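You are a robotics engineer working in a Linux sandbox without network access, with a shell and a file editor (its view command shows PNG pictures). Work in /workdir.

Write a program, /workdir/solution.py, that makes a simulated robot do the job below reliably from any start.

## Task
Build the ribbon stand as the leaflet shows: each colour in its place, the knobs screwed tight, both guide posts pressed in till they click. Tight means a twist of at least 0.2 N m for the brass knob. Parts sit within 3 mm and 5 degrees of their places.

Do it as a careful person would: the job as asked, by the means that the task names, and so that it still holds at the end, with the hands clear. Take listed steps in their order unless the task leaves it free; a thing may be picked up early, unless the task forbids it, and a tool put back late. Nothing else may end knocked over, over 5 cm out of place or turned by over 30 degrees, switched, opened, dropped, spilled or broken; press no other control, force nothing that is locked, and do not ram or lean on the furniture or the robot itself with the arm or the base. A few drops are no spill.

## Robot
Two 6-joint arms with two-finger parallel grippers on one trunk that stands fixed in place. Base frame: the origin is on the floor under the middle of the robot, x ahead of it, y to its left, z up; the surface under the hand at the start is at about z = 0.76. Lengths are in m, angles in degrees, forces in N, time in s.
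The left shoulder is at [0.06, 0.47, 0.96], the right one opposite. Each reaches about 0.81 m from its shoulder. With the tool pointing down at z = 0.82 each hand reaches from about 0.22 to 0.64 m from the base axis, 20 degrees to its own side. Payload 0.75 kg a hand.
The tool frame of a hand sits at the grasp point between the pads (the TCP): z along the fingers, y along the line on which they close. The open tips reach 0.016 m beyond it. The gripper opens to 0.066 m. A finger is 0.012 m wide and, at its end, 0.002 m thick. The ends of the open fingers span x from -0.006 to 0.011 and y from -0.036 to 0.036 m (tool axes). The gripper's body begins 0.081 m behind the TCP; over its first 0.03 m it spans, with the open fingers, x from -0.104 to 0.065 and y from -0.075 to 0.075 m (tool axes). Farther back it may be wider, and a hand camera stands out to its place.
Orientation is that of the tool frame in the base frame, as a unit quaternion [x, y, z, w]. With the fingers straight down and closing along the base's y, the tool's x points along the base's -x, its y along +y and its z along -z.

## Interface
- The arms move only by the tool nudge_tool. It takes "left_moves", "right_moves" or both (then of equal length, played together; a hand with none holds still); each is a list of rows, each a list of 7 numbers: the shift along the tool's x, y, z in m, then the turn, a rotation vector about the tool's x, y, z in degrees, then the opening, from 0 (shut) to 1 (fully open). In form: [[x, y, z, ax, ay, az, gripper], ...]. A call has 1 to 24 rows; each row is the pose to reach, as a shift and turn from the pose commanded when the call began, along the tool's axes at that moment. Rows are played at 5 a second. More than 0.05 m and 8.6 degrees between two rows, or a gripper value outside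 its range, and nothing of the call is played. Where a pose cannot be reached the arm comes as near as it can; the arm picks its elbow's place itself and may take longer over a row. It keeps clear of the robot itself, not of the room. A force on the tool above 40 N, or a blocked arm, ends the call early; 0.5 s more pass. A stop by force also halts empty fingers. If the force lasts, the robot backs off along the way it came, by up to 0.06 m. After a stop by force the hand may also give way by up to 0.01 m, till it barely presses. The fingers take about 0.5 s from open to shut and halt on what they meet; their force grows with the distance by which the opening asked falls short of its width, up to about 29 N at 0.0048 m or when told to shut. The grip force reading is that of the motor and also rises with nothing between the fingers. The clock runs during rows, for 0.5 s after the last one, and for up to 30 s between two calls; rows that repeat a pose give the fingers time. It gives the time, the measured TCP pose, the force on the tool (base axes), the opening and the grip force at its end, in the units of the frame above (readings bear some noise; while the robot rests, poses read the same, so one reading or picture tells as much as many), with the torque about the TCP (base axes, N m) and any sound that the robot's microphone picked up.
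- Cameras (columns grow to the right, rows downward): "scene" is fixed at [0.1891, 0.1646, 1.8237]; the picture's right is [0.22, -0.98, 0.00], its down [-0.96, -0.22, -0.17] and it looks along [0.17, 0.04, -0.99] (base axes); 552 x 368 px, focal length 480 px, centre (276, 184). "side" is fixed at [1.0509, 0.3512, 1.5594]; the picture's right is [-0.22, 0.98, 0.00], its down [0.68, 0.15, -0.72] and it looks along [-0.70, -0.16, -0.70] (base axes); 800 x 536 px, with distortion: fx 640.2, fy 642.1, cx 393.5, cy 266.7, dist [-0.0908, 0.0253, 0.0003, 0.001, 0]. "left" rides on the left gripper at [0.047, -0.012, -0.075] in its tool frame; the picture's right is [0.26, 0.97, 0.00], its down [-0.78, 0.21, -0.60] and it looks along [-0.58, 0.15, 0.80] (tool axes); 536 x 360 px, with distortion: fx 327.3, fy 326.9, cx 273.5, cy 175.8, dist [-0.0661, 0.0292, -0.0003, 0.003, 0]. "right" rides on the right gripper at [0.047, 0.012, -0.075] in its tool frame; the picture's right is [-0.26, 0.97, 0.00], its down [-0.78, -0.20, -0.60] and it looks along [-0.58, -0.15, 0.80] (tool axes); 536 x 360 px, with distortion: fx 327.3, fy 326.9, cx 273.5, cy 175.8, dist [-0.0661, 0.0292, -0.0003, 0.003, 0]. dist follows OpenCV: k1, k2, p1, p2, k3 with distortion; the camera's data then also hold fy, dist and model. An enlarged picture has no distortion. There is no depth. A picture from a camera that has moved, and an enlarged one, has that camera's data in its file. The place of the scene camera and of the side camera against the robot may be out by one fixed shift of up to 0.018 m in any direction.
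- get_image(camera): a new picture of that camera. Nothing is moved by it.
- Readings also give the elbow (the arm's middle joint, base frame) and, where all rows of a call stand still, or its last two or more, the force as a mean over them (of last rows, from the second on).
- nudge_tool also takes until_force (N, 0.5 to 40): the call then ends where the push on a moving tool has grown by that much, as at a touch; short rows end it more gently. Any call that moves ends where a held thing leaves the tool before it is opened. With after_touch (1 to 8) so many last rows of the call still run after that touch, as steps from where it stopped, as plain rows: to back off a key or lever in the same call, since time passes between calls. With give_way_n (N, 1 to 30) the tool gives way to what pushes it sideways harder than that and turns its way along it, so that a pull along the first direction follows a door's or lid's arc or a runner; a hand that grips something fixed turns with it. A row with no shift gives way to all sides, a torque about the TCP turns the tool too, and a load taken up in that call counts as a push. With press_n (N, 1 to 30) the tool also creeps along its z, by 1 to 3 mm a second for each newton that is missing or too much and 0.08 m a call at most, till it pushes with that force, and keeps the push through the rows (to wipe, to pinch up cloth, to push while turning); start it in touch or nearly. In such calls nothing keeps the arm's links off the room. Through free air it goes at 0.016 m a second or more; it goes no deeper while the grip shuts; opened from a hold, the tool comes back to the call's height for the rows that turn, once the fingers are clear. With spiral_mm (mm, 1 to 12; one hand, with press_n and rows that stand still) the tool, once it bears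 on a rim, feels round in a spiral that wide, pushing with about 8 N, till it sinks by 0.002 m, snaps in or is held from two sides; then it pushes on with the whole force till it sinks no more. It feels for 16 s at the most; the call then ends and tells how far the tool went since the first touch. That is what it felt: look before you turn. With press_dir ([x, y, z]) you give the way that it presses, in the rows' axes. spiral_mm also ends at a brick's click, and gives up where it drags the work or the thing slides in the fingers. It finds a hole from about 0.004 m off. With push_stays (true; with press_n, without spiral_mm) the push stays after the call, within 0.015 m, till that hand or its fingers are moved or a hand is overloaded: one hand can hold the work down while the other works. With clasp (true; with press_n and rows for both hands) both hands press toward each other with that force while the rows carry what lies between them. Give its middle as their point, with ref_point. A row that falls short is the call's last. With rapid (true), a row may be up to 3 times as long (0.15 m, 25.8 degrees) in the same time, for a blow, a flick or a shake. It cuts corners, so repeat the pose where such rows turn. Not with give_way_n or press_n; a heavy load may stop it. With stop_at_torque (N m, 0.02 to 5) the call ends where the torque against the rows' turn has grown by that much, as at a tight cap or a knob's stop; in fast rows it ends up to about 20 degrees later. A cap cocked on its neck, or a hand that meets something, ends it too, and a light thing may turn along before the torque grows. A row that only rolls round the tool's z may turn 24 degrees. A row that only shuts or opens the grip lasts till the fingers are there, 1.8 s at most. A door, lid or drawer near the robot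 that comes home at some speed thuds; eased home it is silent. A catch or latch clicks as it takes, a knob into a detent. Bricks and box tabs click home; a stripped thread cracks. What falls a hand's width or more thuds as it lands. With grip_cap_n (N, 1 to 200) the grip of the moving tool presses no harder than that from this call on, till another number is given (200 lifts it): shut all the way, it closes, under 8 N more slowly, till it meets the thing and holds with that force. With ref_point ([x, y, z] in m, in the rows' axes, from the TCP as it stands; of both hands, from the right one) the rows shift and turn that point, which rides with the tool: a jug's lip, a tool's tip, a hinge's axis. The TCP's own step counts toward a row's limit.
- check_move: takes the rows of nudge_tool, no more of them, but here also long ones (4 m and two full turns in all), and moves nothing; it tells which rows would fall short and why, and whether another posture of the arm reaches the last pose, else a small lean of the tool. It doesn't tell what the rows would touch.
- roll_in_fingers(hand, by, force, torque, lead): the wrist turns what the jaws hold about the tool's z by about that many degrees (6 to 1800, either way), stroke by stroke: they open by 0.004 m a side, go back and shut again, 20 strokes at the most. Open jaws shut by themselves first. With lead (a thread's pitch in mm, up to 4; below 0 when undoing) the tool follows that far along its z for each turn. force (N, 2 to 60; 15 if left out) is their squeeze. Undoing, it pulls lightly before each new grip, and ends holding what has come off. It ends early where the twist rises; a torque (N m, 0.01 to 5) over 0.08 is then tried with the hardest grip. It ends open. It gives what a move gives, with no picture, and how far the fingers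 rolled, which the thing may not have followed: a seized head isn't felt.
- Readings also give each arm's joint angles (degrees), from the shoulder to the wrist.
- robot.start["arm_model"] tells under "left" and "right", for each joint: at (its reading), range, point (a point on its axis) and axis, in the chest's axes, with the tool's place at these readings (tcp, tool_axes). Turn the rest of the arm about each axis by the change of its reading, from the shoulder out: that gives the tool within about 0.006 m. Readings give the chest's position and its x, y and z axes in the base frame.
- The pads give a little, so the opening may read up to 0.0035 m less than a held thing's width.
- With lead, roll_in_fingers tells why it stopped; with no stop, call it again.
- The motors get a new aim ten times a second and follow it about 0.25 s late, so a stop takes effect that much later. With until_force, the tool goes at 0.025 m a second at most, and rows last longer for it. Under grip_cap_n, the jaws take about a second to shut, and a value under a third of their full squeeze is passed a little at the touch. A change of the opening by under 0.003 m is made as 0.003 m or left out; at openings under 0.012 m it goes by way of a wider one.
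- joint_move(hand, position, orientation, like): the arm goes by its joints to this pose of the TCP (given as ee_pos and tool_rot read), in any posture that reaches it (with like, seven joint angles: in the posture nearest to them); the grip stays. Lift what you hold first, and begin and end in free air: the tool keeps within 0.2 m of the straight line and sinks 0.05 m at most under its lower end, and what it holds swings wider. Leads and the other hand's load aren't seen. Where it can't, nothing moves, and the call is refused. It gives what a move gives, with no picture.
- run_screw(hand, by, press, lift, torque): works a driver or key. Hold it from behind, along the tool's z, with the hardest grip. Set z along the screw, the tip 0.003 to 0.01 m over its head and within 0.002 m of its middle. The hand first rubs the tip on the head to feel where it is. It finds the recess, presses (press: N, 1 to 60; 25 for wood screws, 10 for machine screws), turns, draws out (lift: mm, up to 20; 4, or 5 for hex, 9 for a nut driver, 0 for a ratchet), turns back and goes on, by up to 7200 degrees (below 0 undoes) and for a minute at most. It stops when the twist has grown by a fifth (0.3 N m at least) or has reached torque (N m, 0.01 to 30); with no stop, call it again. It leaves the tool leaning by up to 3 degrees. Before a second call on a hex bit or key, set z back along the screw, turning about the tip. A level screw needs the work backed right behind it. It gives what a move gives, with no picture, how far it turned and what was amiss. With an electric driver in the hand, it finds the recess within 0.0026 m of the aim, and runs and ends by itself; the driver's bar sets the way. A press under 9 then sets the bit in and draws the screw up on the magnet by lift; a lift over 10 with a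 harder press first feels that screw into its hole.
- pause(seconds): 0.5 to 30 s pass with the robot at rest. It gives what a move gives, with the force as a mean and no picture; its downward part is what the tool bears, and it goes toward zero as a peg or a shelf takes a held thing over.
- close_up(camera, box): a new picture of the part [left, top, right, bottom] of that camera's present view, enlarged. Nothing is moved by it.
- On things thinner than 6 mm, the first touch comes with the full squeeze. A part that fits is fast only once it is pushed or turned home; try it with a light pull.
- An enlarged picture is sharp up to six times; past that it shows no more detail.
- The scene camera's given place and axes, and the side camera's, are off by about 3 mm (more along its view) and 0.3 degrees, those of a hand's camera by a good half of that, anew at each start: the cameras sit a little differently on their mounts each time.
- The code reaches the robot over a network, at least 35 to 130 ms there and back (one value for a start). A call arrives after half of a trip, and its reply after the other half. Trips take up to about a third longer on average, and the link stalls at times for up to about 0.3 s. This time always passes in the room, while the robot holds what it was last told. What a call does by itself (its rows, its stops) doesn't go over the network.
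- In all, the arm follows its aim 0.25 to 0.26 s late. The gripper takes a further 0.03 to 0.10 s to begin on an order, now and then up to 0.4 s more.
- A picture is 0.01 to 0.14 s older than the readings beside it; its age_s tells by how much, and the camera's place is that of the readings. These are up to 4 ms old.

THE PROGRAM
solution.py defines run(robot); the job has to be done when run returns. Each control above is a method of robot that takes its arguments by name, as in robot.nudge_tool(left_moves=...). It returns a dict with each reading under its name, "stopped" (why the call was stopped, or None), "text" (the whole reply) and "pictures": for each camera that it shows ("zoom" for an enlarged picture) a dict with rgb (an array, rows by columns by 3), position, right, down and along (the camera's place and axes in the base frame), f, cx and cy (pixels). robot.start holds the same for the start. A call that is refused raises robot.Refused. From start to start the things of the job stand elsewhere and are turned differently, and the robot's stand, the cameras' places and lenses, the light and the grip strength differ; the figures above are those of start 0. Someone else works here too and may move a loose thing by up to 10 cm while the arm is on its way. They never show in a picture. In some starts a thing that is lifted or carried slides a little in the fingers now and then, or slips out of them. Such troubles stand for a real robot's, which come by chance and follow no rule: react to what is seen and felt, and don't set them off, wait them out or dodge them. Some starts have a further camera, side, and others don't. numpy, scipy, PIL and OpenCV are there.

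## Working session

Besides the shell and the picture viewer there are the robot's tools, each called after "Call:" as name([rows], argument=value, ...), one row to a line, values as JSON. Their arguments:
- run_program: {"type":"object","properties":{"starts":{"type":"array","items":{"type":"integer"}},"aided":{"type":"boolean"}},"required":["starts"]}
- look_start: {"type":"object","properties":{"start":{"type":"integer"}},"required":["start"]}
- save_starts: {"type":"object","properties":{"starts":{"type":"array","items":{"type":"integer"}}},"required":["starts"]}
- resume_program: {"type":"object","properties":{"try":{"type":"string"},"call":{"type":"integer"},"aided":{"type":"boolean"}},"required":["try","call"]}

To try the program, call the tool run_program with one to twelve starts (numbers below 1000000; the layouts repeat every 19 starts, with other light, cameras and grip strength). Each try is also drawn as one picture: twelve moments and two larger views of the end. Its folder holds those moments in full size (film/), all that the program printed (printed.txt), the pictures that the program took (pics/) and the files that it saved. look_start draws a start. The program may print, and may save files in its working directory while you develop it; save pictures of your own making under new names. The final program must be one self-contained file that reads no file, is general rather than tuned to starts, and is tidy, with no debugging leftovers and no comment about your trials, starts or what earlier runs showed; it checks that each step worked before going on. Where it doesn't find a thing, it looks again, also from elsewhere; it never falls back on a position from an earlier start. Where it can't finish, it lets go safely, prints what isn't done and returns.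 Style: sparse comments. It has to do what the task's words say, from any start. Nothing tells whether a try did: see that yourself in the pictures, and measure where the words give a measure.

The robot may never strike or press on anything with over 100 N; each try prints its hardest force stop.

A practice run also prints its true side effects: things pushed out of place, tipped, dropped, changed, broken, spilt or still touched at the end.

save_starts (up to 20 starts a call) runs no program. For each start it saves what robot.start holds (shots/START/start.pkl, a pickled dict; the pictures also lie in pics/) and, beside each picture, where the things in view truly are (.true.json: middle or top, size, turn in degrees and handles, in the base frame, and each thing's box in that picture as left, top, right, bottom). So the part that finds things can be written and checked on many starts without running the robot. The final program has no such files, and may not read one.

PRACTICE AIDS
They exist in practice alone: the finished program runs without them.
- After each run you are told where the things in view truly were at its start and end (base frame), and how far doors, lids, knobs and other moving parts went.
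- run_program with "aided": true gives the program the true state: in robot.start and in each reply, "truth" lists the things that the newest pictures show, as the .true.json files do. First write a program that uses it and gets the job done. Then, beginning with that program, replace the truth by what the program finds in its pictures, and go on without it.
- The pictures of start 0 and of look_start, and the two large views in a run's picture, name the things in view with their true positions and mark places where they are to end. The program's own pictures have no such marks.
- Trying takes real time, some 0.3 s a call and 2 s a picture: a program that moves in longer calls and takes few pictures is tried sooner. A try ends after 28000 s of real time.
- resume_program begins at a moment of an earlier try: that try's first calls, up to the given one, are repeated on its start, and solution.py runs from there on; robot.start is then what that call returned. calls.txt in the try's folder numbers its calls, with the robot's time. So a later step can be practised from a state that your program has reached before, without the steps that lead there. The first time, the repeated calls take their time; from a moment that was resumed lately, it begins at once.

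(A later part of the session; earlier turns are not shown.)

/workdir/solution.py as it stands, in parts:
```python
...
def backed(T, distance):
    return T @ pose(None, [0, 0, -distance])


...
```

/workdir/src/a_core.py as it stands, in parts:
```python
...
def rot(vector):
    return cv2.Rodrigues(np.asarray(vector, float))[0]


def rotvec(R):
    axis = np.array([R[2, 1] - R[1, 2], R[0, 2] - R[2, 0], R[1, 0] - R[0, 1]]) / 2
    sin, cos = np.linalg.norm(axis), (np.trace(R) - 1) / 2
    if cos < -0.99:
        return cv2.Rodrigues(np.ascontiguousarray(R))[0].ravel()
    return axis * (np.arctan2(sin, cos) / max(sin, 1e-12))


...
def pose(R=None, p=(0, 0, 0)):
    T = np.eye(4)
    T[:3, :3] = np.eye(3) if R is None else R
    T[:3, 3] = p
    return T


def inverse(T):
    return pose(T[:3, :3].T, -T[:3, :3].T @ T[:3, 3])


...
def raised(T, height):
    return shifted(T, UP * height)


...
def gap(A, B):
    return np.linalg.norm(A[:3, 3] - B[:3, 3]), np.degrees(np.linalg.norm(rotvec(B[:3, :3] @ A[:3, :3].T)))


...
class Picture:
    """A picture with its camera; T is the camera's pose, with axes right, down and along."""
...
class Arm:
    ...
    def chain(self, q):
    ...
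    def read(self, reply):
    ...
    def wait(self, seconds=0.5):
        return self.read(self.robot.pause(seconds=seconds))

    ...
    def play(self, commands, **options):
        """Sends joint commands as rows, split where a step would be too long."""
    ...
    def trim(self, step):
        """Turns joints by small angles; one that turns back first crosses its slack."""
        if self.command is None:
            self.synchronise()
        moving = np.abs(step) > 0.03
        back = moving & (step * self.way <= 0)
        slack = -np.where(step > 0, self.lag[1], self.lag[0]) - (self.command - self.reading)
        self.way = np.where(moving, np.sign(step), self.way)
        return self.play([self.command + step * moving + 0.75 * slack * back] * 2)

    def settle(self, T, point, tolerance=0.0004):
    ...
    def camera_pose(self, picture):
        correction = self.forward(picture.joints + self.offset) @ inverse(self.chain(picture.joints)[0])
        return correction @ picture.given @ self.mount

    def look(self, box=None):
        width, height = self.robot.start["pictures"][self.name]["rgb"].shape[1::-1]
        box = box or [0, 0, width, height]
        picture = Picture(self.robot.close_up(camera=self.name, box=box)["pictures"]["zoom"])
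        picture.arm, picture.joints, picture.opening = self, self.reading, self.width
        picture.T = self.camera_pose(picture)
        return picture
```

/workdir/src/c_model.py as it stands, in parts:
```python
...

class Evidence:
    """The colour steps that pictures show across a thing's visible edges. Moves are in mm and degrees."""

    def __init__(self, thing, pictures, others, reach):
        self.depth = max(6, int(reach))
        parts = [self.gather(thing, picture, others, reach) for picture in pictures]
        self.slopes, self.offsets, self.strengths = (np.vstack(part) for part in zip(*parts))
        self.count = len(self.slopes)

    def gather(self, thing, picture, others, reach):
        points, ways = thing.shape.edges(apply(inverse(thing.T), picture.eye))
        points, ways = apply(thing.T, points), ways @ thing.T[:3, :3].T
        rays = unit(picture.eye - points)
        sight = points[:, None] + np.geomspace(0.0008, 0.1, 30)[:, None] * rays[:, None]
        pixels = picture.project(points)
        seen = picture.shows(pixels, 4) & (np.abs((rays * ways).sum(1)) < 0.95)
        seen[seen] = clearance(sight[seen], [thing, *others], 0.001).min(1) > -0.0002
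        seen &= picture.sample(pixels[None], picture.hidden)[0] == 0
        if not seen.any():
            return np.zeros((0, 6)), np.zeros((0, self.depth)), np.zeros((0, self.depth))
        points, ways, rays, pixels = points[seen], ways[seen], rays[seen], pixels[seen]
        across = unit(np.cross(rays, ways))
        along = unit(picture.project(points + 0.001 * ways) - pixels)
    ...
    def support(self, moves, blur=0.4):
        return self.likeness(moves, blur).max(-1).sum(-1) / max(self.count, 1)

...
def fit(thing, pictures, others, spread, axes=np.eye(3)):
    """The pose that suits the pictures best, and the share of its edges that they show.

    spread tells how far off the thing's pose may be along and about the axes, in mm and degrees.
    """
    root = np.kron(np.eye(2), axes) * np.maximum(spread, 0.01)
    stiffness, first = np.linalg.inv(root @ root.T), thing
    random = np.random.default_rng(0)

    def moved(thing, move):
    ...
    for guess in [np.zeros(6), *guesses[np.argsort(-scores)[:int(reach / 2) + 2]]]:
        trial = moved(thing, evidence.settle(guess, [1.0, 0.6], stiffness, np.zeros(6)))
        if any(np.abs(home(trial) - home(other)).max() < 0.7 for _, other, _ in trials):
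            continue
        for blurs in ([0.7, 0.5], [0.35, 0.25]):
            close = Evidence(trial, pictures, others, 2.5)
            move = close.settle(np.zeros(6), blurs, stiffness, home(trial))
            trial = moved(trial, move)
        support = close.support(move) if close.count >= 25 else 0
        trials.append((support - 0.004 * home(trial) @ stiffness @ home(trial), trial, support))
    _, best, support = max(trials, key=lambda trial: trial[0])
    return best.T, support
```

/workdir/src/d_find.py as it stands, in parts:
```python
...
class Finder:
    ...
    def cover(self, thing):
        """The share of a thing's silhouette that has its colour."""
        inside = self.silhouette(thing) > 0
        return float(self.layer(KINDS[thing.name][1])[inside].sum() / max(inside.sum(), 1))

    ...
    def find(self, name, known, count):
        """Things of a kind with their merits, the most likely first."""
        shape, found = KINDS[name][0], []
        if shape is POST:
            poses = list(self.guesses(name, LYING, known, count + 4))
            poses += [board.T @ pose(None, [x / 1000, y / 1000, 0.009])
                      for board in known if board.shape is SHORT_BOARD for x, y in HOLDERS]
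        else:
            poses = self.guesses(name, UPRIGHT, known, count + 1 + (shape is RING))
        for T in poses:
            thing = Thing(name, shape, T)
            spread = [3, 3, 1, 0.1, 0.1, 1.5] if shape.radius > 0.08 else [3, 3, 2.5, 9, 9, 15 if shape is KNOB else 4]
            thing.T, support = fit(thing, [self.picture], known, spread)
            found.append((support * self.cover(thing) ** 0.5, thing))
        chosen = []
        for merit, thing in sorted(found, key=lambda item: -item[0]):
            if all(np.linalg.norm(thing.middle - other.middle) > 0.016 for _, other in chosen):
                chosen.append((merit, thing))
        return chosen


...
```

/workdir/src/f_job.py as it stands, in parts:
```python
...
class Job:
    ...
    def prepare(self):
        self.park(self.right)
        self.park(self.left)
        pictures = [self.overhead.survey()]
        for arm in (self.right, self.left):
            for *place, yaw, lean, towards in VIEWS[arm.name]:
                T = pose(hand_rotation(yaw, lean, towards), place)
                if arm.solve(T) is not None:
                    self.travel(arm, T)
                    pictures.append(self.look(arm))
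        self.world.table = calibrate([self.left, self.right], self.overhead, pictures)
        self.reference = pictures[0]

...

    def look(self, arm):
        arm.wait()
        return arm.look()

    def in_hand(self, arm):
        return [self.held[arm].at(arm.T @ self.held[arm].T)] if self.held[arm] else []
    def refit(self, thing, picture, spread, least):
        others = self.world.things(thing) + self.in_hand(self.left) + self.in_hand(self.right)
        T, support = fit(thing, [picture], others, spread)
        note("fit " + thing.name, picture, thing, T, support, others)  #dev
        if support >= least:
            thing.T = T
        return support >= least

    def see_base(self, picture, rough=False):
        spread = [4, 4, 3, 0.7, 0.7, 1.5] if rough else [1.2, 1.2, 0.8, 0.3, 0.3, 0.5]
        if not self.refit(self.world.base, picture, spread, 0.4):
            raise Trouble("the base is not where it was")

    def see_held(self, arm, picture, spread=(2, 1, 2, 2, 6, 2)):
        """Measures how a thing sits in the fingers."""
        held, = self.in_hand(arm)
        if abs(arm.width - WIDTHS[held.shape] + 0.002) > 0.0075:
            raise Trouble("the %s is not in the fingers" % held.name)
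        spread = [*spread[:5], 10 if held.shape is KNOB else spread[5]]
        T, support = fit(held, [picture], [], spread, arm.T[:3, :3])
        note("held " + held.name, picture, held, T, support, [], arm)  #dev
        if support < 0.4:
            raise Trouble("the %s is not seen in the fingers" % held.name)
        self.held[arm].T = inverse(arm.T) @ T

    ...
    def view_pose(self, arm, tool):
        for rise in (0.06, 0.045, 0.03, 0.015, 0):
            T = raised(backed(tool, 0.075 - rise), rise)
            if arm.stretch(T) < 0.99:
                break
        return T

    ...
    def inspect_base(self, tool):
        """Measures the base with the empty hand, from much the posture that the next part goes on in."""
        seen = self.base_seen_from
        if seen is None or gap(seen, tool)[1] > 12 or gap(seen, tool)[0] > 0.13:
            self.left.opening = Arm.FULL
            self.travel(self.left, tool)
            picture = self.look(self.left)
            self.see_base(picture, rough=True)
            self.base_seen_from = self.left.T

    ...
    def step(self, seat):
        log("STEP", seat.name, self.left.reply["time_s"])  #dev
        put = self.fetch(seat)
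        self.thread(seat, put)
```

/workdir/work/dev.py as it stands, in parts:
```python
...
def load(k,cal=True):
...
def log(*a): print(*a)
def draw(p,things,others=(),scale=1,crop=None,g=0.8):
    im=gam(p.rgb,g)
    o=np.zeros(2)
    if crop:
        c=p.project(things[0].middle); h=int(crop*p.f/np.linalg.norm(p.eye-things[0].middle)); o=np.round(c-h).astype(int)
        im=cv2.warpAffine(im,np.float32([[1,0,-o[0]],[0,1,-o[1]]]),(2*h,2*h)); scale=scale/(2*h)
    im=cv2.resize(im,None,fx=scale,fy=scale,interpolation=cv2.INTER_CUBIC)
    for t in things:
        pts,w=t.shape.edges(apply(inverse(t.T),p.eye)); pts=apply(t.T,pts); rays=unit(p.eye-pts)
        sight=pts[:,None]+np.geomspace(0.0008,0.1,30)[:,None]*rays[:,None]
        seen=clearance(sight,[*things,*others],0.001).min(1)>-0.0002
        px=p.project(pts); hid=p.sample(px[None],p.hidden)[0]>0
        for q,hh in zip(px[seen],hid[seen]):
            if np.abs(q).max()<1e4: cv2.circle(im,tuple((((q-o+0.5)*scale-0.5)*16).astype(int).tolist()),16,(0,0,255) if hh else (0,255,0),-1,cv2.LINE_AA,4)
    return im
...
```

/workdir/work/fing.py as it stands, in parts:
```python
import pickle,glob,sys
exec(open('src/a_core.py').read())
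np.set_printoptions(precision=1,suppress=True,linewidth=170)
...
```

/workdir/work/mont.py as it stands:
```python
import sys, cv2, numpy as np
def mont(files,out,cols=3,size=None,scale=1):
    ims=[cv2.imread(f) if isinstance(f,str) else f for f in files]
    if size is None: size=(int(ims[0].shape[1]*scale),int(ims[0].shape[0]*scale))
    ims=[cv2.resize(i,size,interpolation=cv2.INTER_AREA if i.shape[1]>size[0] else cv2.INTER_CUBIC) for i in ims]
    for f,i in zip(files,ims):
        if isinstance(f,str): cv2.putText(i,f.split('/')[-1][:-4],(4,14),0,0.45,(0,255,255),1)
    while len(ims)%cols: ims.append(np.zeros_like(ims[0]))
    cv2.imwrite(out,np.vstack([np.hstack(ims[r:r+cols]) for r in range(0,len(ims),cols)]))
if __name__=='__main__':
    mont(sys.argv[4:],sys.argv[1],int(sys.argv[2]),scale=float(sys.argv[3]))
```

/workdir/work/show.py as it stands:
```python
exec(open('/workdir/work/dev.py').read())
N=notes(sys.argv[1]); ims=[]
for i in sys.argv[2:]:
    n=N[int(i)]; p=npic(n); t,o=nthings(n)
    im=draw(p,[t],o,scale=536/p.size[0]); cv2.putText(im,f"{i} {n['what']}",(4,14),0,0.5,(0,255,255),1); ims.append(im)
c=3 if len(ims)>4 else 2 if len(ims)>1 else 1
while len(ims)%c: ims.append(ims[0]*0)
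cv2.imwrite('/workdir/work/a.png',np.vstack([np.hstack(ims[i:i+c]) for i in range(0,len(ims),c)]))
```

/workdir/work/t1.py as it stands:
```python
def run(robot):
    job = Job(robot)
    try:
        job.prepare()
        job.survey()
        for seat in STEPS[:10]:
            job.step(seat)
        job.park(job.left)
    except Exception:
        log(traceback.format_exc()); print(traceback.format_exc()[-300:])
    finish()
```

Call:
run_program(starts=[1904,1913])

```text
start 1904: the program ran to its end; ended at 284 s after 160 calls; force stops 0; side effects: rs foot is still touched; picture: runs/012_start1904/film.png
truly, at the start (base frame, m): ribbon stand base middle [0.404, 0.23, 0.808], turned -33.0 degrees; spacer ring middle [0.335, 0.616, 0.773], turned -126.0 degrees; wide red reel middle [0.305, 0.706, 0.774], turned -28.0 degrees; narrow white reel middle [0.48, -0.006, 0.776], turned -90.0 degrees; spacer ring middle [0.358, 0.542, 0.773], turned -73.0 degrees; wide yellow reel middle [0.304, 0.461, 0.782], turned 31.0 degrees; narrow purple reel middle [0.296, 0.021, 0.776], turned 158.0 degrees; spacer ring middle [0.379, 0.485, 0.773], turned -85.0 degrees; wide green reel middle [0.391, 0.725, 0.774], turned 92.0 degrees; narrow blue reel middle [0.4, -0.006, 0.776], turned -90.0 degrees; top bar middle [0.444, 0.525, 0.781], turned -90.0 degrees; brass knob middle [0.29, -0.079, 0.778], turned -66.0 degrees; brass knob middle [0.407, -0.118, 0.778], turned -113.0 degrees; brass knob middle [0.484, -0.139, 0.778], turned -13.0 degrees; guide post middle [0.392, -0.163, 0.775], turned -21.0 degrees; guide post middle [0.27, -0.145, 0.771], turned -106.0 degrees
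truly, at the end (base frame, m): ribbon stand base middle [0.404, 0.231, 0.808], turned -33.0 degrees; spacer ring middle [0.414, 0.245, 0.875], turned 98.0 degrees; wide red reel middle [0.305, 0.706, 0.774], turned -28.0 degrees; narrow white reel middle [0.48, -0.006, 0.776], turned -90.0 degrees; spacer ring middle [0.346, 0.291, 0.787], turned -163.0 degrees; wide yellow reel middle [0.304, 0.461, 0.782], turned 31.0 degrees; narrow purple reel middle [0.296, 0.021, 0.776], turned 158.0 degrees; spacer ring middle [0.379, 0.485, 0.773], turned -85.0 degrees; wide green reel middle [0.391, 0.725, 0.774], turned 92.0 degrees; narrow blue reel middle [0.4, -0.006, 0.776], turned -90.0 degrees; top bar middle [0.444, 0.525, 0.781], turned -90.0 degrees; brass knob middle [0.29, -0.079, 0.778], turned -66.0 degrees; brass knob middle [0.407, -0.118, 0.778], turned -113.0 degrees; brass knob middle [0.484, -0.139, 0.778], turned -13.0 degrees; guide post middle [0.392, -0.163, 0.775], turned -21.0 degrees; guide post middle [0.27, -0.145, 0.771], turned -106.0 degrees
n thread
    self.see_held(arm, picture, (1.5, 0.3, 1.5, 1, 4, 1))
    ~~~~~~~~~~~~~^^^^^^^^^^^^^^^^^^^^^^^^^^^^^^^^^^^^^^^^
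  File "solution.py", line 1178, in see_held
    raise Trouble("the %s is not seen in the fingers" % held.name)
<run_path>.Trouble: the spacer ring is not seen in the fingers

start 1913: the program ran to its end; ended at 434 s after 276 calls; force stops 0; side effects: rs wide is still touched; picture: runs/012_start1913/film.png
truly, at the start (base frame, m): ribbon stand base middle [0.472, 0.291, 0.808], turned 25.0 degrees; spacer ring middle [0.507, 0.806, 0.765], turned 127.0 degrees; wide red reel middle [0.342, 0.627, 0.782], turned 0.0 degrees; narrow white reel middle [0.559, 0.125, 0.776], turned -175.0 degrees; spacer ring middle [0.425, 0.713, 0.773], turned 33.0 degrees; wide yellow reel middle [0.363, 0.487, 0.782], turned 7.0 degrees; narrow purple reel middle [0.372, 0.105, 0.776], turned -93.0 degrees; spacer ring middle [0.486, 0.478, 0.771], turned 14.0 degrees; wide green reel middle [0.338, 0.758, 0.782], turned 37.0 degrees; narrow blue reel middle [0.452, 0.101, 0.776], turned -93.0 degrees; top bar middle [0.494, 0.625, 0.781], turned -90.0 degrees; brass knob middle [0.395, 0.038, 0.778], turned 172.0 degrees; brass knob middle [0.525, -0.053, 0.778], turned -18.0 degrees; brass knob middle [0.515, -0.004, 0.778], turned 96.0 degrees; guide post middle [0.46, -0.005, 0.776], turned -168.0 degrees; guide post middle [0.515, 0.071, 0.776], turned -136.0 degrees
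truly, at the end (base frame, m): ribbon stand base middle [0.473, 0.29, 0.808], turned 25.0 degrees; spacer ring middle [0.539, 0.34, 0.787], turned 172.0 degrees; wide red reel middle [0.39, 0.271, 0.807], turned 46.0 degrees; narrow white reel middle [0.559, 0.125, 0.776], turned -175.0 degrees; spacer ring middle [0.466, 0.306, 0.787], turned 124.0 degrees; wide yellow reel middle [0.465, 0.306, 0.807], turned 82.0 degrees; narrow purple reel middle [0.372, 0.105, 0.776], turned -93.0 degrees; spacer ring middle [0.391, 0.271, 0.787], turned -42.0 degrees; wide green reel middle [0.541, 0.341, 0.881], turned -37.0 degrees; narrow blue reel middle [0.452, 0.101, 0.776], turned -93.0 degrees; top bar middle [0.494, 0.625, 0.781], turned -90.0 degrees; brass knob middle [0.395, 0.038, 0.778], turned 172.0 degrees; brass knob middle [0.525, -0.053, 0.778], turned -18.0 degrees; brass knob middle [0.515, -0.004, 0.778], turned 96.0 degrees; guide post middle [0.46, -0.005, 0.776], turned -168.0 degrees; guide post middle [0.515, 0.071, 0.776], turned -136.0 degrees
step
    self.thread(seat, put)
    ~~~~~~~~~~~^^^^^^^^^^^
  File "solution.py", line 1339, in thread
    self.see_base(picture)
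    ~~~~~~~~~~~~~^^^^^^^^^
  File "solution.py", line 1167, in see_base
    raise Trouble("the base is not where it was")
<run_path>.Trouble: the base is not where it was
```

```bash
cd /workdir; grep -v found runs/012_start1913/log.txt | cut -c1-150 | head -125
```

```text
calibration 3669 0.65 [ 0.94  0.31 -0.42 -3.76  0.89 -2.89 -0.01  0.56 -0.76  0.06 -0.09 -0.05  0.04 -0.2   0.02  1.46 -0.08  0.32 -3.14 -2.57 -1.12  
  0.2  -0.02  3.6   7.35 -4.4   0.01  0.03  0.57 -0.51]
STEP spacer ring 204.1
  plan 0 2.1
  #0 fit base 0.64 [-0.7  0.6  1.5] [-0.1  0.  -0.1] 
  #1 fit spacer ring 0.58 [-0.3  0.7  3.6] [ 7.8  1.5 -0.1] 
  #2 fit top bar 0.56 [-0.2  0.6  1.1] [-0.7 -0.5 -0. ] 
  #3 fit spacer ring 0.51 [-0.2  0.2  1.6] [ 2.1  0.1 -0.1] 
    settle [-1.12 -0.98  0.  ] 0.07
    settle [0.94 0.32 0.44] 0.22
    down [-0.27  1.   -0.3 ]
    settle [ 0.27 -1.    0.3 ] 0.22
    settle [ 0.31 -0.03  0.76] 0.52
  gripped 0.0328 33.0
  #4 held spacer ring 0.73 [-0.4 -0.5 -1.6] [  0.5 -10.9   0. ] G [ 0.5 -0.6 17.2] [ 0.2   0.02 -0.98] w 32.8
  #5 held spacer ring 0.78 [-1.2 -0.3  0.6] [-0.  -0.7 -0. ] G [-0.8 -0.9 17.8] [ 0.21  0.02 -0.98] w 32.8
  #6 fit base 0.63 [ 0.7  0.7 -0.7] [ 0.  -0.   0.2] 
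    settle [-1.33  0.01 -1.53] 0.08
    settle [-0.2   0.09 -0.52] 0.07
    lowered [-0.03 -0.05  0.63]
    lowered [ 0.46 -0.19  0.05]
    lowered [ 0.83 -0.54  1.66]
  #7 fit base 0.67 [ 0.5 -0.6  0.7] [ 0.1 -0.1  0.1] 
  #8 fit spacer ring 0.53 [ 0.2 -0.1  0.2] [-0.7  0.4 -0.1] 
  seated True [ 0.02 -0.24  0.24] 0.8
STEP spacer ring 257.7
  plan 0 1.8
  #9 fit base 0.67 [-0.6 -0.8  0.3] [-0.2  0.1  0. ] 
  #10 fit spacer ring 0.86 [ 0.5 -0.9  0.9] [-1.5 -0.7  0. ] 
  #11 fit top bar 0.66 [ 1.  -0.5 -0.1] [-0.6 -1.7 -0.2] 
  #12 fit green reel 0.00 [0. 0. 0.] [0. 0. 0.] 
  #13 fit spacer ring 0.87 [-0.1 -0.2  0.7] [-0.2 -0.5  0. ] 
    settle [-0.51 -0.64  0.  ] -0.42
    down [-0.21  0.01  1.6 ]
    trimmed [-1.25 -0.73 -1.2 ]
    settle [1.25 0.73 1.2 ] -0.38
    settle [1.52 0.8  1.48] -0.48
    settle [-0.03  0.09  1.89] -0.51
  gripped 0.0347 32.7
  #14 held spacer ring 0.89 [-0.7  0.8 -0. ] [-0.  -0.7 -0. ] G [ 2.8  0.7 17.8] [ 0.01  0.01 -1.  ] w 34.7
  #15 held spacer ring 0.61 [ 0.  -0.7  1.1] [-0.3 -1.3 -0. ] G [ 2.7  0.1 18.9] [ 0.03  0.01 -1.  ] w 34.7
  #16 fit base 0.66 [ 0.3  0.2 -0. ] [ 0. -0.  0.] 
    settle [-0.07 -1.11 -0.3 ] 0.19
    settle [0.11 0.05 0.97] 0.08
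    lowered [0.68 1.07 0.92]
    lowered [0.1  0.98 1.08]
    lowered [0.18 0.99 1.82]
  #17 fit base 0.67 [-0.3 -0.2  0.1] [-0.  0. -0.] 
  #18 fit spacer ring 0.64 [ 1.   0.6 -0.2] [ 0.2 -0.3  0. ] 
  seated True [ 1.14  0.11 -0.21] 0.3
STEP spacer ring 301.0
  plan 0 1.7
  #19 fit spacer ring 0.81 [ 0.4 -0.7 -1.1] [-0.6 -1.  -0. ] 
  #20 fit spacer ring 0.77 [ 0.  -0.1  0.4] [-0.1  0.  -0. ] 
    settle [-0.02 -0.86  0.  ] 0.1
    down [0.2  0.66 0.4 ]
    settle [-0.2  -0.66 -0.4 ] 0.08
  gripped 0.0344 32.4
  #21 held spacer ring 0.82 [-0.  -0.4  0.2] [ 0.2 -0.6  0. ] G [ 2.8 -0.4 19.8] [ 0.01  0.01 -1.  ] w 34.4
  #22 held spacer ring 0.75 [ 0.6 -0.2  0.2] [-0.   0.1 -0. ] G [ 3.4 -0.6 19.9] [ 0.01  0.01 -1.  ] w 34.4
  #23 fit base 0.83 [ 0.2  0.2 -0.2] [0.  0.  0.1] 
    settle [-0.84  2.23 -0.79] 0.15
    settle [ 1.86 -1.15  0.65] -0.23
    settle [ 0.26 -0.64  1.09] -0.24
    settle [0.65 0.9  1.23] -0.12
    settle [0.44 0.7  1.44] -0.12
    settle [-0.88 -0.93  1.88] -0.25
    settle [-0.53 -0.63  1.98] -0.25
    settle [ 0.1  -0.38  2.09] -0.12
    lowered [ 0.28 -0.47  0.88]
    lowered [ 0.19 -0.82  1.12]
    lowered [ 0.09 -0.56  0.86]
  #24 fit base 0.76 [0.2 0.  0.1] [-0.1 -0.  -0.1] 
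  #25 fit spacer ring 0.65 [-0.1 -0.8 -0.3] [ 0.6 -0.2  0.1] 
  seated True [-0.35 -0.63 -0.29] 0.6
STEP red reel 339.6
  plan 0 0.0
  #26 fit base 0.62 [-0.1 -0.4 -0.1] [ 0.2  0.1 -0.2] 
  #27 fit red reel 0.83 [ 0.2 -0.3  1.7] [-0.9 -0.5  0. ] 
  #28 fit top bar 0.71 [ 1.5 -0.8 -0. ] [0.2 0.8 0.1] 
  #29 fit red reel 0.85 [ 0.1 -0.  -0.1] [ 0.1  0.1 -0. ] 
    settle [-0.42 -0.34  0.  ] -0.2
    down [-0.99 -1.13 -1.76]
    settle [0.99 1.13 1.76] -0.34
    settle [1.1  0.97 1.84] -0.47
    settle [-0.43 -0.4   2.04] -0.46
  gripped 0.0532 33.0
  #30 held red reel 0.88 [ 0.  -0.4  0.1] [-0.4 -0.1 -0. ] G [ 3.7 -0.4 17.8] [-0.  0. -1.] w 53.2
  #31 held red reel 0.87 [ 0.5 -0.4 -0.1] [-0.2  0.1 -0. ] G [ 4.3 -0.8 17.6] [-0. -0. -1.] w 53.2
  #32 fit base 0.56 [-0.   0.3  0.1] [ 0. -0.  0.] 
    settle [-0.49 -0.58  0.65] 0.23
    settle [-0.09 -0.75  0.94] 0.84
    settle [1.23 0.76 1.01] 0.84
    settle [0.21 0.18 1.47] 0.82
    lowered [0.62 0.3  0.98]
    lowered [-0.6   0.1  -0.18]
    lowered [-0.61 -0.53  1.26]
  #33 fit base 0.67 [-0.1 -0.1  0.3] [-0.1 -0.1  0. ] 
  #34 fit red reel 0.81 [-0.2 -0.8  0.6] [ 0.1 -0.2  0.1] 
  seated True [-0.52 -0.67  0.55] 0.2
STEP yellow reel 379.3
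  plan 0 0.0
  #35 fit yellow reel 0.85 [-0.6  0.2  0.7] [-0.   0.2 -0. ] 
  #36 fit yellow reel 0.85 [ 0.1  0.2 -0. ] [ 0.1  0.1 -0. ] 
    settle [0.35 0.24 0.  ] 0.16
    down [-0.2  -0.51 -0.47]
    settle [0.2  0.51 0.47] 0.11
  gripped 0.0543 33.5
  #37 held yellow reel 0.86 [ 0.2  0.1 -0.6] [ 0.2 -0.5  0. ] G [ 3.1  0.1 18.7] [ 0.01 -0.   -1.  ] w 54.3
  #38 held yellow reel 0.87 [ 0.7 -0.6  0.6] [-0.   0.4  0. ] G [ 3.9 -0.5 19.3] [-0. -0. -1.] w 54.3
  #39 fit base 0.45 [-0.2 -0.1 -0.2] [-0.1  0.1  0.1] 
    settle [0.48 0.49 1.85] 0.02
    settle [0.58 0.36 2.64] 0.01
    settle [0.05 0.14 3.43] -0.11
    lowered [-0.67  0.41 -2.02]
    lowered [ 0.1   0.22 -1.36]
    lowered [0.51 0.3  0.92]
  #40 fit base 0.72 [ 0.3 -0.   0.2] [-0.1 -0.  -0.1] 
  #41 fit yellow reel 0.86 [ 0.4 -0.6  0.9] [-0.  -0.1  0. ] 
  seated True [ 0.17 -0.74  0.92] 0.1
STEP green reel 411.5
  plan 0 0.0
  #42 fit green reel 0.82 [ 0.5 -0.4  0.3] [-1.  -1.1 -0. ] 
  #43 fit green reel 0.85 [-0.4 -0.  -0.4] [ 0.1  0.2 -0. ] 
    settle [-0.47 -0.17  0.  ] -0.12
```

```bash
cd /workdir && grep -v found runs/012_start1913/log.txt | cut -c1-150 | grep -A12 "#43" | head -14; grep -v found runs/012_start1904/log.txt | cut -c1-150 | grep -B6 Traceback; python work/show.py 012_start1913 0 1 4 6 39 46
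```

```text
  #43 fit green reel 0.85 [-0.4 -0.  -0.4] [ 0.1  0.2 -0. ] 
    settle [-0.47 -0.17  0.  ] -0.12
    down [-0.04 -0.17  0.33]
    settle [ 0.04  0.17 -0.33] -0.18
  gripped 0.0543 33.2
  #44 held green reel 0.91 [-0.1 -0.4 -0.4] [ 1.1  0.3 -0. ] G [ 2.9 -0.7 19.5] [-0.01  0.02 -1.  ] w 54.3
  #45 held green reel 0.86 [-1.  -0.4 -0.1] [-0.2  0.1  0. ] G [ 1.9 -1.  19.4] [-0.01  0.01 -1.  ] w 54.3
  #46 fit base 0.00 [ 0.  -0.1 -0.1] [-0.  0.  0.] 
Traceback (most recent call last):
  File "solution.py", line 1403, in run
    job.step(seat)
    ~~~~~~~~^^^^^^
  File "solution.py", line 1370, in step
    settle [0.6  1.13 0.82] 0.81
Traceback (most recent call last):
```

View /workdir/work/a.png

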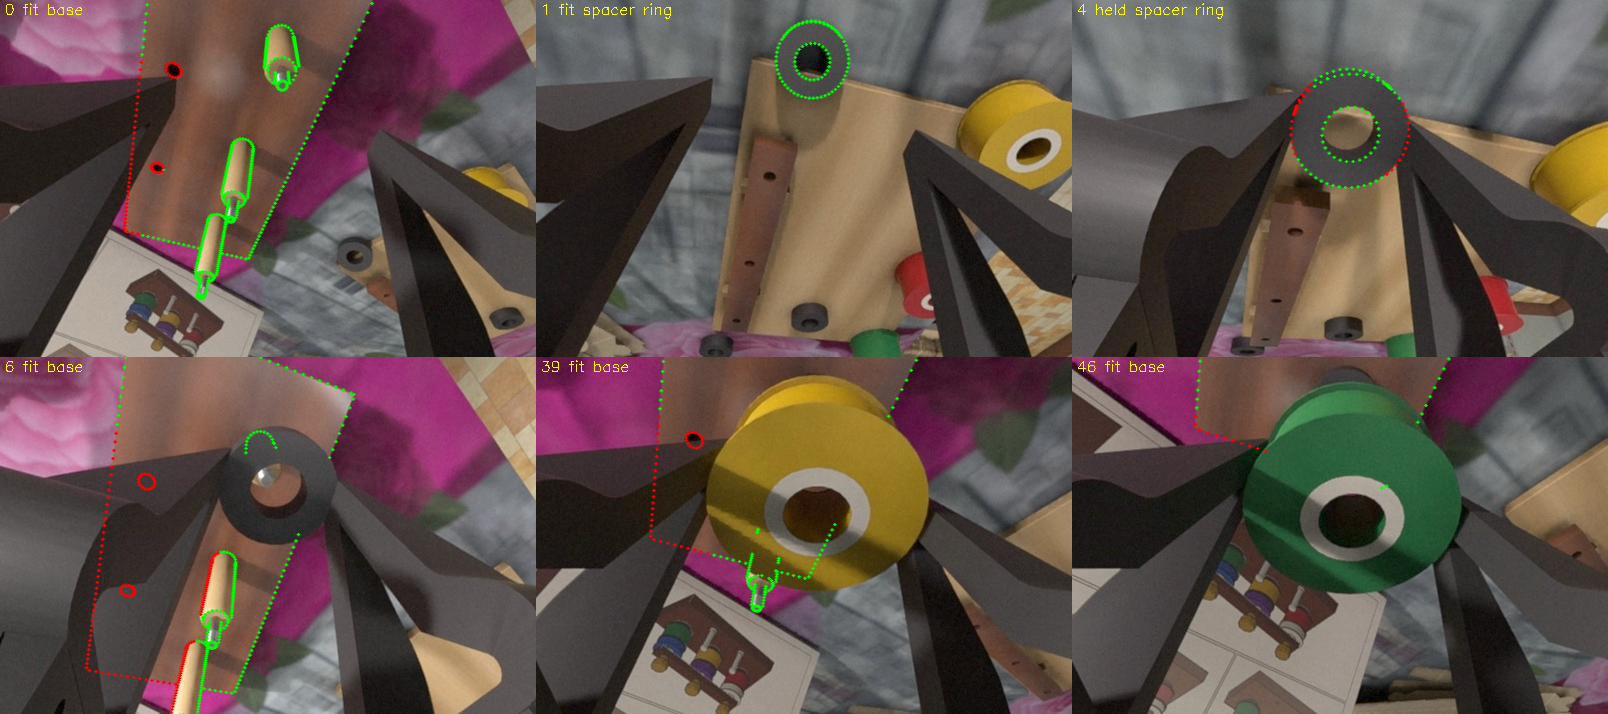

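```bash
cd /workdir && python work/show.py 012_start1904 16 17; grep -c . runs/012_start1904/calls.txt; tail -5 runs/012_start1904/calls.txt | cut -c1-300
```

```text
160
156 275.8 s close_up
157 281.2 s nudge_tool
158 282.4 s nudge_tool
159 283.5 s pause
160 283.6 s close_up
```

View /workdir/work/a.png

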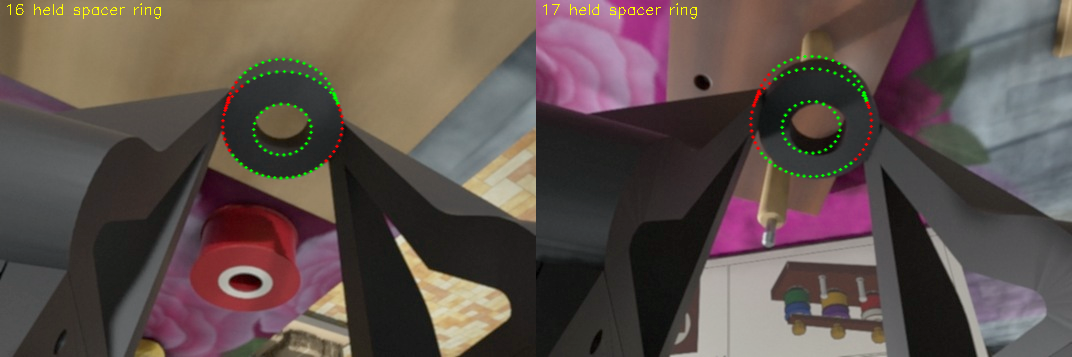

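```bash
cd /workdir && python - <<'E'
s=open('src/a_core.py').read()
old=s[s.index('    def look(self, box=None):'):]
new='''    def look(self):
        """A picture from the hand's camera, taken once the arm has stopped creeping."""
        width, height = self.robot.start["pictures"][self.name]["rgb"].shape[1::-1]
        for _ in range(4):
            self.wait()
            before = self.T
            reply = self.read(self.robot.close_up(camera=self.name, box=[0, 0, width, height]))
            log("    crept", round(1000 * gap(before, self.T)[0], 2), reply["pictures"]["zoom"].get("age_s"))  #dev
            if gap(before, self.T)[0] < 0.0003:
                break
        picture = Picture(reply["pictures"]["zoom"])
        picture.arm, picture.joints, picture.opening = self, self.reading, self.width
        picture.T = self.camera_pose(picture)
        return picture
'''
s=s.replace(old,new)
s=s.replace('''        return self.play([self.command + step * moving + 0.75 * slack * back] * 2)
''','''        c0, r0 = self.command, self.reading  #dev
        self.play([self.command + step * moving + 0.75 * slack * back] * 2)
        r1 = self.reading  #dev
        self.wait()  #dev
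        log("      trim", step[3:], "lag0", (r0 - c0)[3:], "cmd", (self.command - c0)[3:], "got", r1 - r0, "then", self.reading - r1)  #dev
''')
open('src/a_core.py','w').write(s)
s=open('src/c_model.py').read()
s=s.replace('''        sight = points[:, None] + np.geomspace(0.0008, 0.1, 30)[:, None] * rays[:, None]
''','''        sight = points[:, None] + SIGHT[:, None] * rays[:, None]
''')
s=s.replace('''class Evidence:
''','''SIGHT = np.r_[np.geomspace(0.0008, 0.025, 18), np.arange(0.03, 0.2, 0.006)]


class Evidence:
''')
s=s.replace('''        support = close.support(move) if close.count >= 25 else 0
''','''        support = close.support(move) if close.count >= 25 else np.nan
''').replace("_, best, support = max(trials, key=lambda trial: trial[0])","_, best, support = max(trials, key=lambda trial: np.nan_to_num(trial[0], nan=-9))")
s=s.replace('"""The pose that suits the pictures best, and the share of its edges that they show.','"""The pose that suits the pictures best, and the share of its edges that they show (NaN if out of sight).')
open('src/c_model.py','w').write(s)
s=open('src/d_find.py').read()
s=s.replace("found.append((support * self.cover(thing) ** 0.5, thing))","found.append((np.nan_to_num(support) * self.cover(thing) ** 0.5, thing))")
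open('src/d_find.py','w').write(s)
s=open('src/f_job.py').read()
s=s.replace('''    def look(self, arm):
        arm.wait()
        return arm.look()

''','').replace('self.look(arm)','arm.look()').replace('self.look(self.left)','self.left.look()')
s=s.replace('''        if support >= least:
            thing.T = T
        return support >= least
''','''        if support >= least:
            thing.T = T
        return None if np.isnan(support) else support >= least
''')
s=s.replace('''        if not self.refit(self.world.base, picture, spread, 0.4):''','''        if self.refit(self.world.base, picture, spread, 0.4) is False:''')
s=s.replace("else support >= least","else bool(support >= least)")
s=s.replace("        if support < 0.4:\n","        if not support > 0.4:\n")
s=s.replace('''            T = raised(backed(tool, 0.075 - rise), rise)
''','''            T = raised(backed(tool, 0.07 - rise), rise) @ pose(None, [0.02, 0, 0])
''')
open('src/f_job.py','w').write(s)
s=open('work/dev.py').read()
s=s.replace("np.geomspace(0.0008,0.1,30)","SIGHT")
open('work/dev.py','w').write(s)
E
cat src/*.py work/devlog.py work/t1.py > solution.py && python -c "import ast;ast.parse(open('solution.py').read())"
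```

```text
(no output)
```

Call:
run_program(starts=[1904,1913])

```text
start 1904: the program ran to its end; ended at 28 s after 23 calls; force stops 0; side effects: none; picture: runs/013_start1904/film.png
truly, at the start (base frame, m): ribbon stand base middle [0.404, 0.23, 0.808], turned -33.0 degrees; spacer ring middle [0.335, 0.616, 0.773], turned -126.0 degrees; wide red reel middle [0.305, 0.706, 0.774], turned -28.0 degrees; narrow white reel middle [0.48, -0.006, 0.776], turned -90.0 degrees; spacer ring middle [0.358, 0.542, 0.773], turned -73.0 degrees; wide yellow reel middle [0.304, 0.461, 0.782], turned 31.0 degrees; narrow purple reel middle [0.296, 0.021, 0.776], turned 158.0 degrees; spacer ring middle [0.379, 0.485, 0.773], turned -85.0 degrees; wide green reel middle [0.391, 0.725, 0.774], turned 92.0 degrees; narrow blue reel middle [0.4, -0.006, 0.776], turned -90.0 degrees; top bar middle [0.444, 0.525, 0.781], turned -90.0 degrees; brass knob middle [0.29, -0.079, 0.778], turned -66.0 degrees; brass knob middle [0.407, -0.118, 0.778], turned -113.0 degrees; brass knob middle [0.484, -0.139, 0.778], turned -13.0 degrees; guide post middle [0.392, -0.163, 0.775], turned -21.0 degrees; guide post middle [0.27, -0.145, 0.771], turned -106.0 degrees
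truly, at the end (base frame, m): ribbon stand base middle [0.404, 0.23, 0.808], turned -33.0 degrees; spacer ring middle [0.335, 0.616, 0.773], turned -126.0 degrees; wide red reel middle [0.305, 0.706, 0.774], turned -28.0 degrees; narrow white reel middle [0.48, -0.006, 0.776], turned -90.0 degrees; spacer ring middle [0.358, 0.542, 0.773], turned -73.0 degrees; wide yellow reel middle [0.304, 0.461, 0.782], turned 31.0 degrees; narrow purple reel middle [0.296, 0.021, 0.776], turned 158.0 degrees; spacer ring middle [0.379, 0.485, 0.773], turned -85.0 degrees; wide green reel middle [0.391, 0.725, 0.774], turned 92.0 degrees; narrow blue reel middle [0.4, -0.006, 0.776], turned -90.0 degrees; top bar middle [0.444, 0.525, 0.781], turned -90.0 degrees; brass knob middle [0.29, -0.079, 0.778], turned -66.0 degrees; brass knob middle [0.407, -0.118, 0.778], turned -113.0 degrees; brass knob middle [0.484, -0.139, 0.778], turned -13.0 degrees; guide post middle [0.392, -0.163, 0.775], turned -21.0 degrees; guide post middle [0.27, -0.145, 0.771], turned -106.0 degrees
File "solution.py", line 420, in look
    reply = self.read(self.robot.close_up(camera=self.name, box=[0, 0, width, height]))
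  File "solution.py", line 263, in read
    x, y, z, w = unit(reply[self.name + "_tool_rot"])
                      ~~~~~^^^^^^^^^^^^^^^^^^^^^^^^^
KeyError: 'right_tool_rot'

start 1913: the program ran to its end; ended at 27 s after 23 calls; force stops 0; side effects: none; picture: runs/013_start1913/film.png
truly, at the start (base frame, m): ribbon stand base middle [0.472, 0.291, 0.808], turned 25.0 degrees; spacer ring middle [0.507, 0.806, 0.765], turned 127.0 degrees; wide red reel middle [0.342, 0.627, 0.782], turned 0.0 degrees; narrow white reel middle [0.559, 0.125, 0.776], turned -175.0 degrees; spacer ring middle [0.425, 0.713, 0.773], turned 33.0 degrees; wide yellow reel middle [0.363, 0.487, 0.782], turned 7.0 degrees; narrow purple reel middle [0.372, 0.105, 0.776], turned -93.0 degrees; spacer ring middle [0.486, 0.478, 0.771], turned 14.0 degrees; wide green reel middle [0.338, 0.758, 0.782], turned 37.0 degrees; narrow blue reel middle [0.452, 0.101, 0.776], turned -93.0 degrees; top bar middle [0.494, 0.625, 0.781], turned -90.0 degrees; brass knob middle [0.395, 0.038, 0.778], turned 172.0 degrees; brass knob middle [0.525, -0.053, 0.778], turned -18.0 degrees; brass knob middle [0.515, -0.004, 0.778], turned 96.0 degrees; guide post middle [0.46, -0.005, 0.776], turned -168.0 degrees; guide post middle [0.515, 0.071, 0.776], turned -136.0 degrees
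truly, at the end (base frame, m): ribbon stand base middle [0.472, 0.291, 0.808], turned 25.0 degrees; spacer ring middle [0.507, 0.806, 0.765], turned 127.0 degrees; wide red reel middle [0.342, 0.627, 0.782], turned 0.0 degrees; narrow white reel middle [0.559, 0.125, 0.776], turned -175.0 degrees; spacer ring middle [0.425, 0.713, 0.773], turned 33.0 degrees; wide yellow reel middle [0.363, 0.487, 0.782], turned 7.0 degrees; narrow purple reel middle [0.372, 0.105, 0.776], turned -93.0 degrees; spacer ring middle [0.486, 0.478, 0.771], turned 14.0 degrees; wide green reel middle [0.338, 0.758, 0.782], turned 37.0 degrees; narrow blue reel middle [0.452, 0.101, 0.776], turned -93.0 degrees; top bar middle [0.494, 0.625, 0.781], turned -90.0 degrees; brass knob middle [0.395, 0.038, 0.778], turned 172.0 degrees; brass knob middle [0.525, -0.053, 0.778], turned -18.0 degrees; brass knob middle [0.515, -0.004, 0.778], turned 96.0 degrees; guide post middle [0.46, -0.005, 0.776], turned -168.0 degrees; guide post middle [0.515, 0.071, 0.776], turned -136.0 degrees
File "solution.py", line 420, in look
    reply = self.read(self.robot.close_up(camera=self.name, box=[0, 0, width, height]))
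  File "solution.py", line 263, in read
    x, y, z, w = unit(reply[self.name + "_tool_rot"])
                      ~~~~~^^^^^^^^^^^^^^^^^^^^^^^^^
KeyError: 'right_tool_rot'
```

```bash
cd /workdir && cat > work/q2.py <<'E'
exec(open('/workdir/work/dev.py').read())
for k in (4,13):
    arms,O,pics,truth,z=load(k,False)
    a=arms['left']; st=a.robot.start
    p0=Picture(st['pictures']['left']); M=inverse(a.given)@p0.given
    print({k:v for k,v in st['pictures']['left'].items() if k!='rgb'})
    print(M[:3,3]*1000, 1000*gap(a.given,a.chain(a.reading)[0])[0])
    for p in pics:
        if p.arm is a:
            D=inverse(a.chain(p.joints)[0])@p.given@inverse(M)
            print(np.round(D[:3,3]*1000,2),np.round(np.degrees(rotvec(D[:3,:3])),2))
print([k for k in st])
E
OMP_NUM_THREADS=1 python work/q2.py
```

```text
{'position': array([0.28, 0.13, 1.13]), 'right': array([-0.25,  0.97,  0.01]), 'down': array([0.78, 0.2 , 0.59]), 'along': array([ 0.57,  0.16, -0.81]), 'f': 327.3, 'cx': 273.5, 'cy': 175.8, 'fy': 326.9, 'dist': array([-0.07,  0.03, -0.  ,  0.  ,  0.  ]), 'model': 'radial', 'age_s': 0.026}
[ 46.78 -11.59 -75.42] 0.006590372630088831
[ 1.36 -0.97 -0.4 ] [ 0.03 -0.04  0.12]
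[ 1.02 -1.22  0.18] [ 0.02 -0.11  0.12]
[-0.11  0.07 -0.16] [ 0.03 -0.03  0.03]
[-0.89 -1.59 -0.12] [-0.04 -0.01  0.07]
[ 0.99 -0.43 -0.55] [-0.01 -0.08 -0.01]
[-0.28  0.08 -0.23] [ 0.05 -0.04  0.01]
[-0.3  -1.5   0.12] [-0.05 -0.05  0.03]
[ 1.4  -0.95 -0.25] [ 0.05 -0.09  0.15]
[ 0.23  0.23 -0.25] [ 0.07 -0.02  0.04]
[-0.83 -0.92  0.04] [ 0.02 -0.02 -0.01]
[ 1.04 -1.31 -0.49] [-0.   -0.12  0.04]
[ 1.17 -0.12 -0.28] [ 0.09 -0.01  0.  ]
[-0.47 -0.91  0.08] [ 0.04 -0.02  0.04]
{'position': array([0.3 , 0.22, 1.15]), 'right': array([-0.25,  0.97,  0.01]), 'down': array([0.78, 0.2 , 0.59]), 'along': array([ 0.57,  0.16, -0.81]), 'f': 327.3, 'cx': 273.5, 'cy': 175.8, 'fy': 326.9, 'dist': array([-0.07,  0.03, -0.  ,  0.  ,  0.  ]), 'model': 'radial', 'age_s': 0.018}
[ 48.58 -12.34 -75.29] 0.0116032657113715
[-1.39 -1.37 -0.31] [ 0.17  0.02 -0.04]
[-2.13 -1.22 -0.59] [ 0.13 -0.01  0.04]
[-0.53 -0.04 -0.46] [ 0.11  0.08 -0.04]
[-1.8   0.97 -0.31] [ 0.05 -0.08 -0.02]
[-1.22 -1.4  -0.13] [ 0.11  0.03 -0.1 ]
[-0.57  0.33 -0.5 ] [0.1  0.01 0.03]
[-2.48  0.29 -0.37] [ 0.16 -0.06 -0.06]
[-1.46 -1.91 -0.09] [ 0.19  0.04 -0.02]
[-0.14 -0.41 -0.52] [0.11 0.03 0.01]
[-1.22  0.75  0.25] [ 0.11 -0.03 -0.04]
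[-2.37 -1.29 -0.39] [ 0.15  0.04 -0.03]
[-0.24 -1.31 -0.45] [ 0.14  0.05 -0.08]
[-1.11  0.93 -0.02] [ 0.07 -0.01 -0.04]
['stopped', 'text', 'time_s', 'left_ee_pos', 'left_tool_rot', 'left_contact_force', 'left_ft_torque', 'left_width', 'left_grip_force', 'left_joint angles', 'left_elbow', 'right_ee_pos', 'right_tool_rot', 'right_contact_force', 'right_ft_torque', 'right_width', 'right_grip_force', 'right_joint angles', 'right_elbow', 'chest position', 'chest axes', 'truth', 'pictures', 'arm_model']
```

```bash
cd /workdir && cat > work/q2.py <<'E'
exec(open('/workdir/work/dev.py').read())
from scipy.optimize import least_squares
for k in (4,13,0,7,9):
    arms,O,pics,truth,z=load(k,False)
    for a in arms.values():
        st=a.robot.start
        p0=Picture(st['pictures'][a.name]); M0=inverse(a.given)@p0.given
        ps=[p for p in pics if p.arm is a]
        def model(x,Tt):
            T=Tt@M0@pose(rot(np.radians(x[3:6])),x[:3]/1000)
            return pose(rot(np.radians(x[9:12]))@T[:3,:3],T[:3,3]+x[6:9]/1000)
        def res(x):
            r=[]
            for Tt,g in [(a.chain(p.joints)[0],p.given) for p in ps]+[(a.given,p0.given)]:
                T=model(x,Tt); r+=list((T[:3,3]-g[:3,3])*1000)+list(np.degrees(rotvec(T[:3,:3]@g[:3,:3].T))*5)
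            return np.array(r)
        s=least_squares(res,np.zeros(12)); r=res(s.x).reshape(-1,6); M=M0@pose(rot(np.radians(s.x[3:6])),s.x[:3]/1000)
        print(k,a.name,'M',np.round(M[:3,3]*1000,2),np.round(np.degrees(rotvec(M[:3,:3])),2),'base',s.x[6:],'rms',r.std(0))
E
OMP_NUM_THREADS=1 python work/q2.py
```

```text
4 left M [ 47.13 -12.47 -75.48] [-31.16 -23.99  72.44] base [ 0.31  1.02  0.06 -0.03  0.03 -0.01] rms [0.15 0.16 0.15 0.09 0.13 0.26]
4 right M [ 47.2   12.5  -75.69] [-25.67 -33.37 100.77] base [-0.44 -0.17 -0.29 -0.03  0.03 -0.05] rms [0.12 0.09 0.13 0.17 0.14 0.14]
13 left M [ 47.08 -12.56 -75.36] [-31.17 -23.96  72.43] base [-1.21  0.19  0.2   0.04  0.03  0.03] rms [0.18 0.12 0.21 0.15 0.13 0.19]
13 right M [ 47.2   12.46 -75.79] [-25.69 -33.36 100.74] base [ 0.33 -0.45 -0.36  0.05  0.03 -0.02] rms [0.15 0.11 0.09 0.14 0.16 0.15]
0 left M [ 47.14 -12.6  -75.43] [-31.15 -23.97  72.44] base [ 0.2  -0.94  0.13 -0.03  0.08  0.1 ] rms [0.14 0.14 0.17 0.21 0.12 0.13]
0 right M [ 47.18  12.38 -75.39] [-25.68 -33.36 100.76] base [ 0.45  0.33 -0.03 -0.05  0.09  0.06] rms [0.17 0.1  0.16 0.14 0.11 0.14]
7 left M [ 47.16 -12.43 -75.25] [-31.15 -23.98  72.46] base [-0.93 -0.16  0.25  0.08 -0.08  0.04] rms [0.12 0.11 0.18 0.17 0.16 0.16]
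7 right M [ 47.18  12.5  -76.09] [-25.68 -33.36 100.83] base [ 0.41 -0.23 -0.66  0.11 -0.1   0.05] rms [0.09 0.15 0.09 0.11 0.22 0.13]
9 left M [ 47.15 -12.57 -75.35] [-31.15 -23.97  72.45] base [ 0.58 -0.78  0.25  0.02  0.05 -0.05] rms [0.18 0.18 0.13 0.18 0.17 0.18]
9 right M [ 47.14  12.5  -75.13] [-25.69 -33.35 100.71] base [ 0.14  0.43  0.24  0.04  0.07 -0.13] rms [0.07 0.1  0.09 0.13 0.21 0.17]
```

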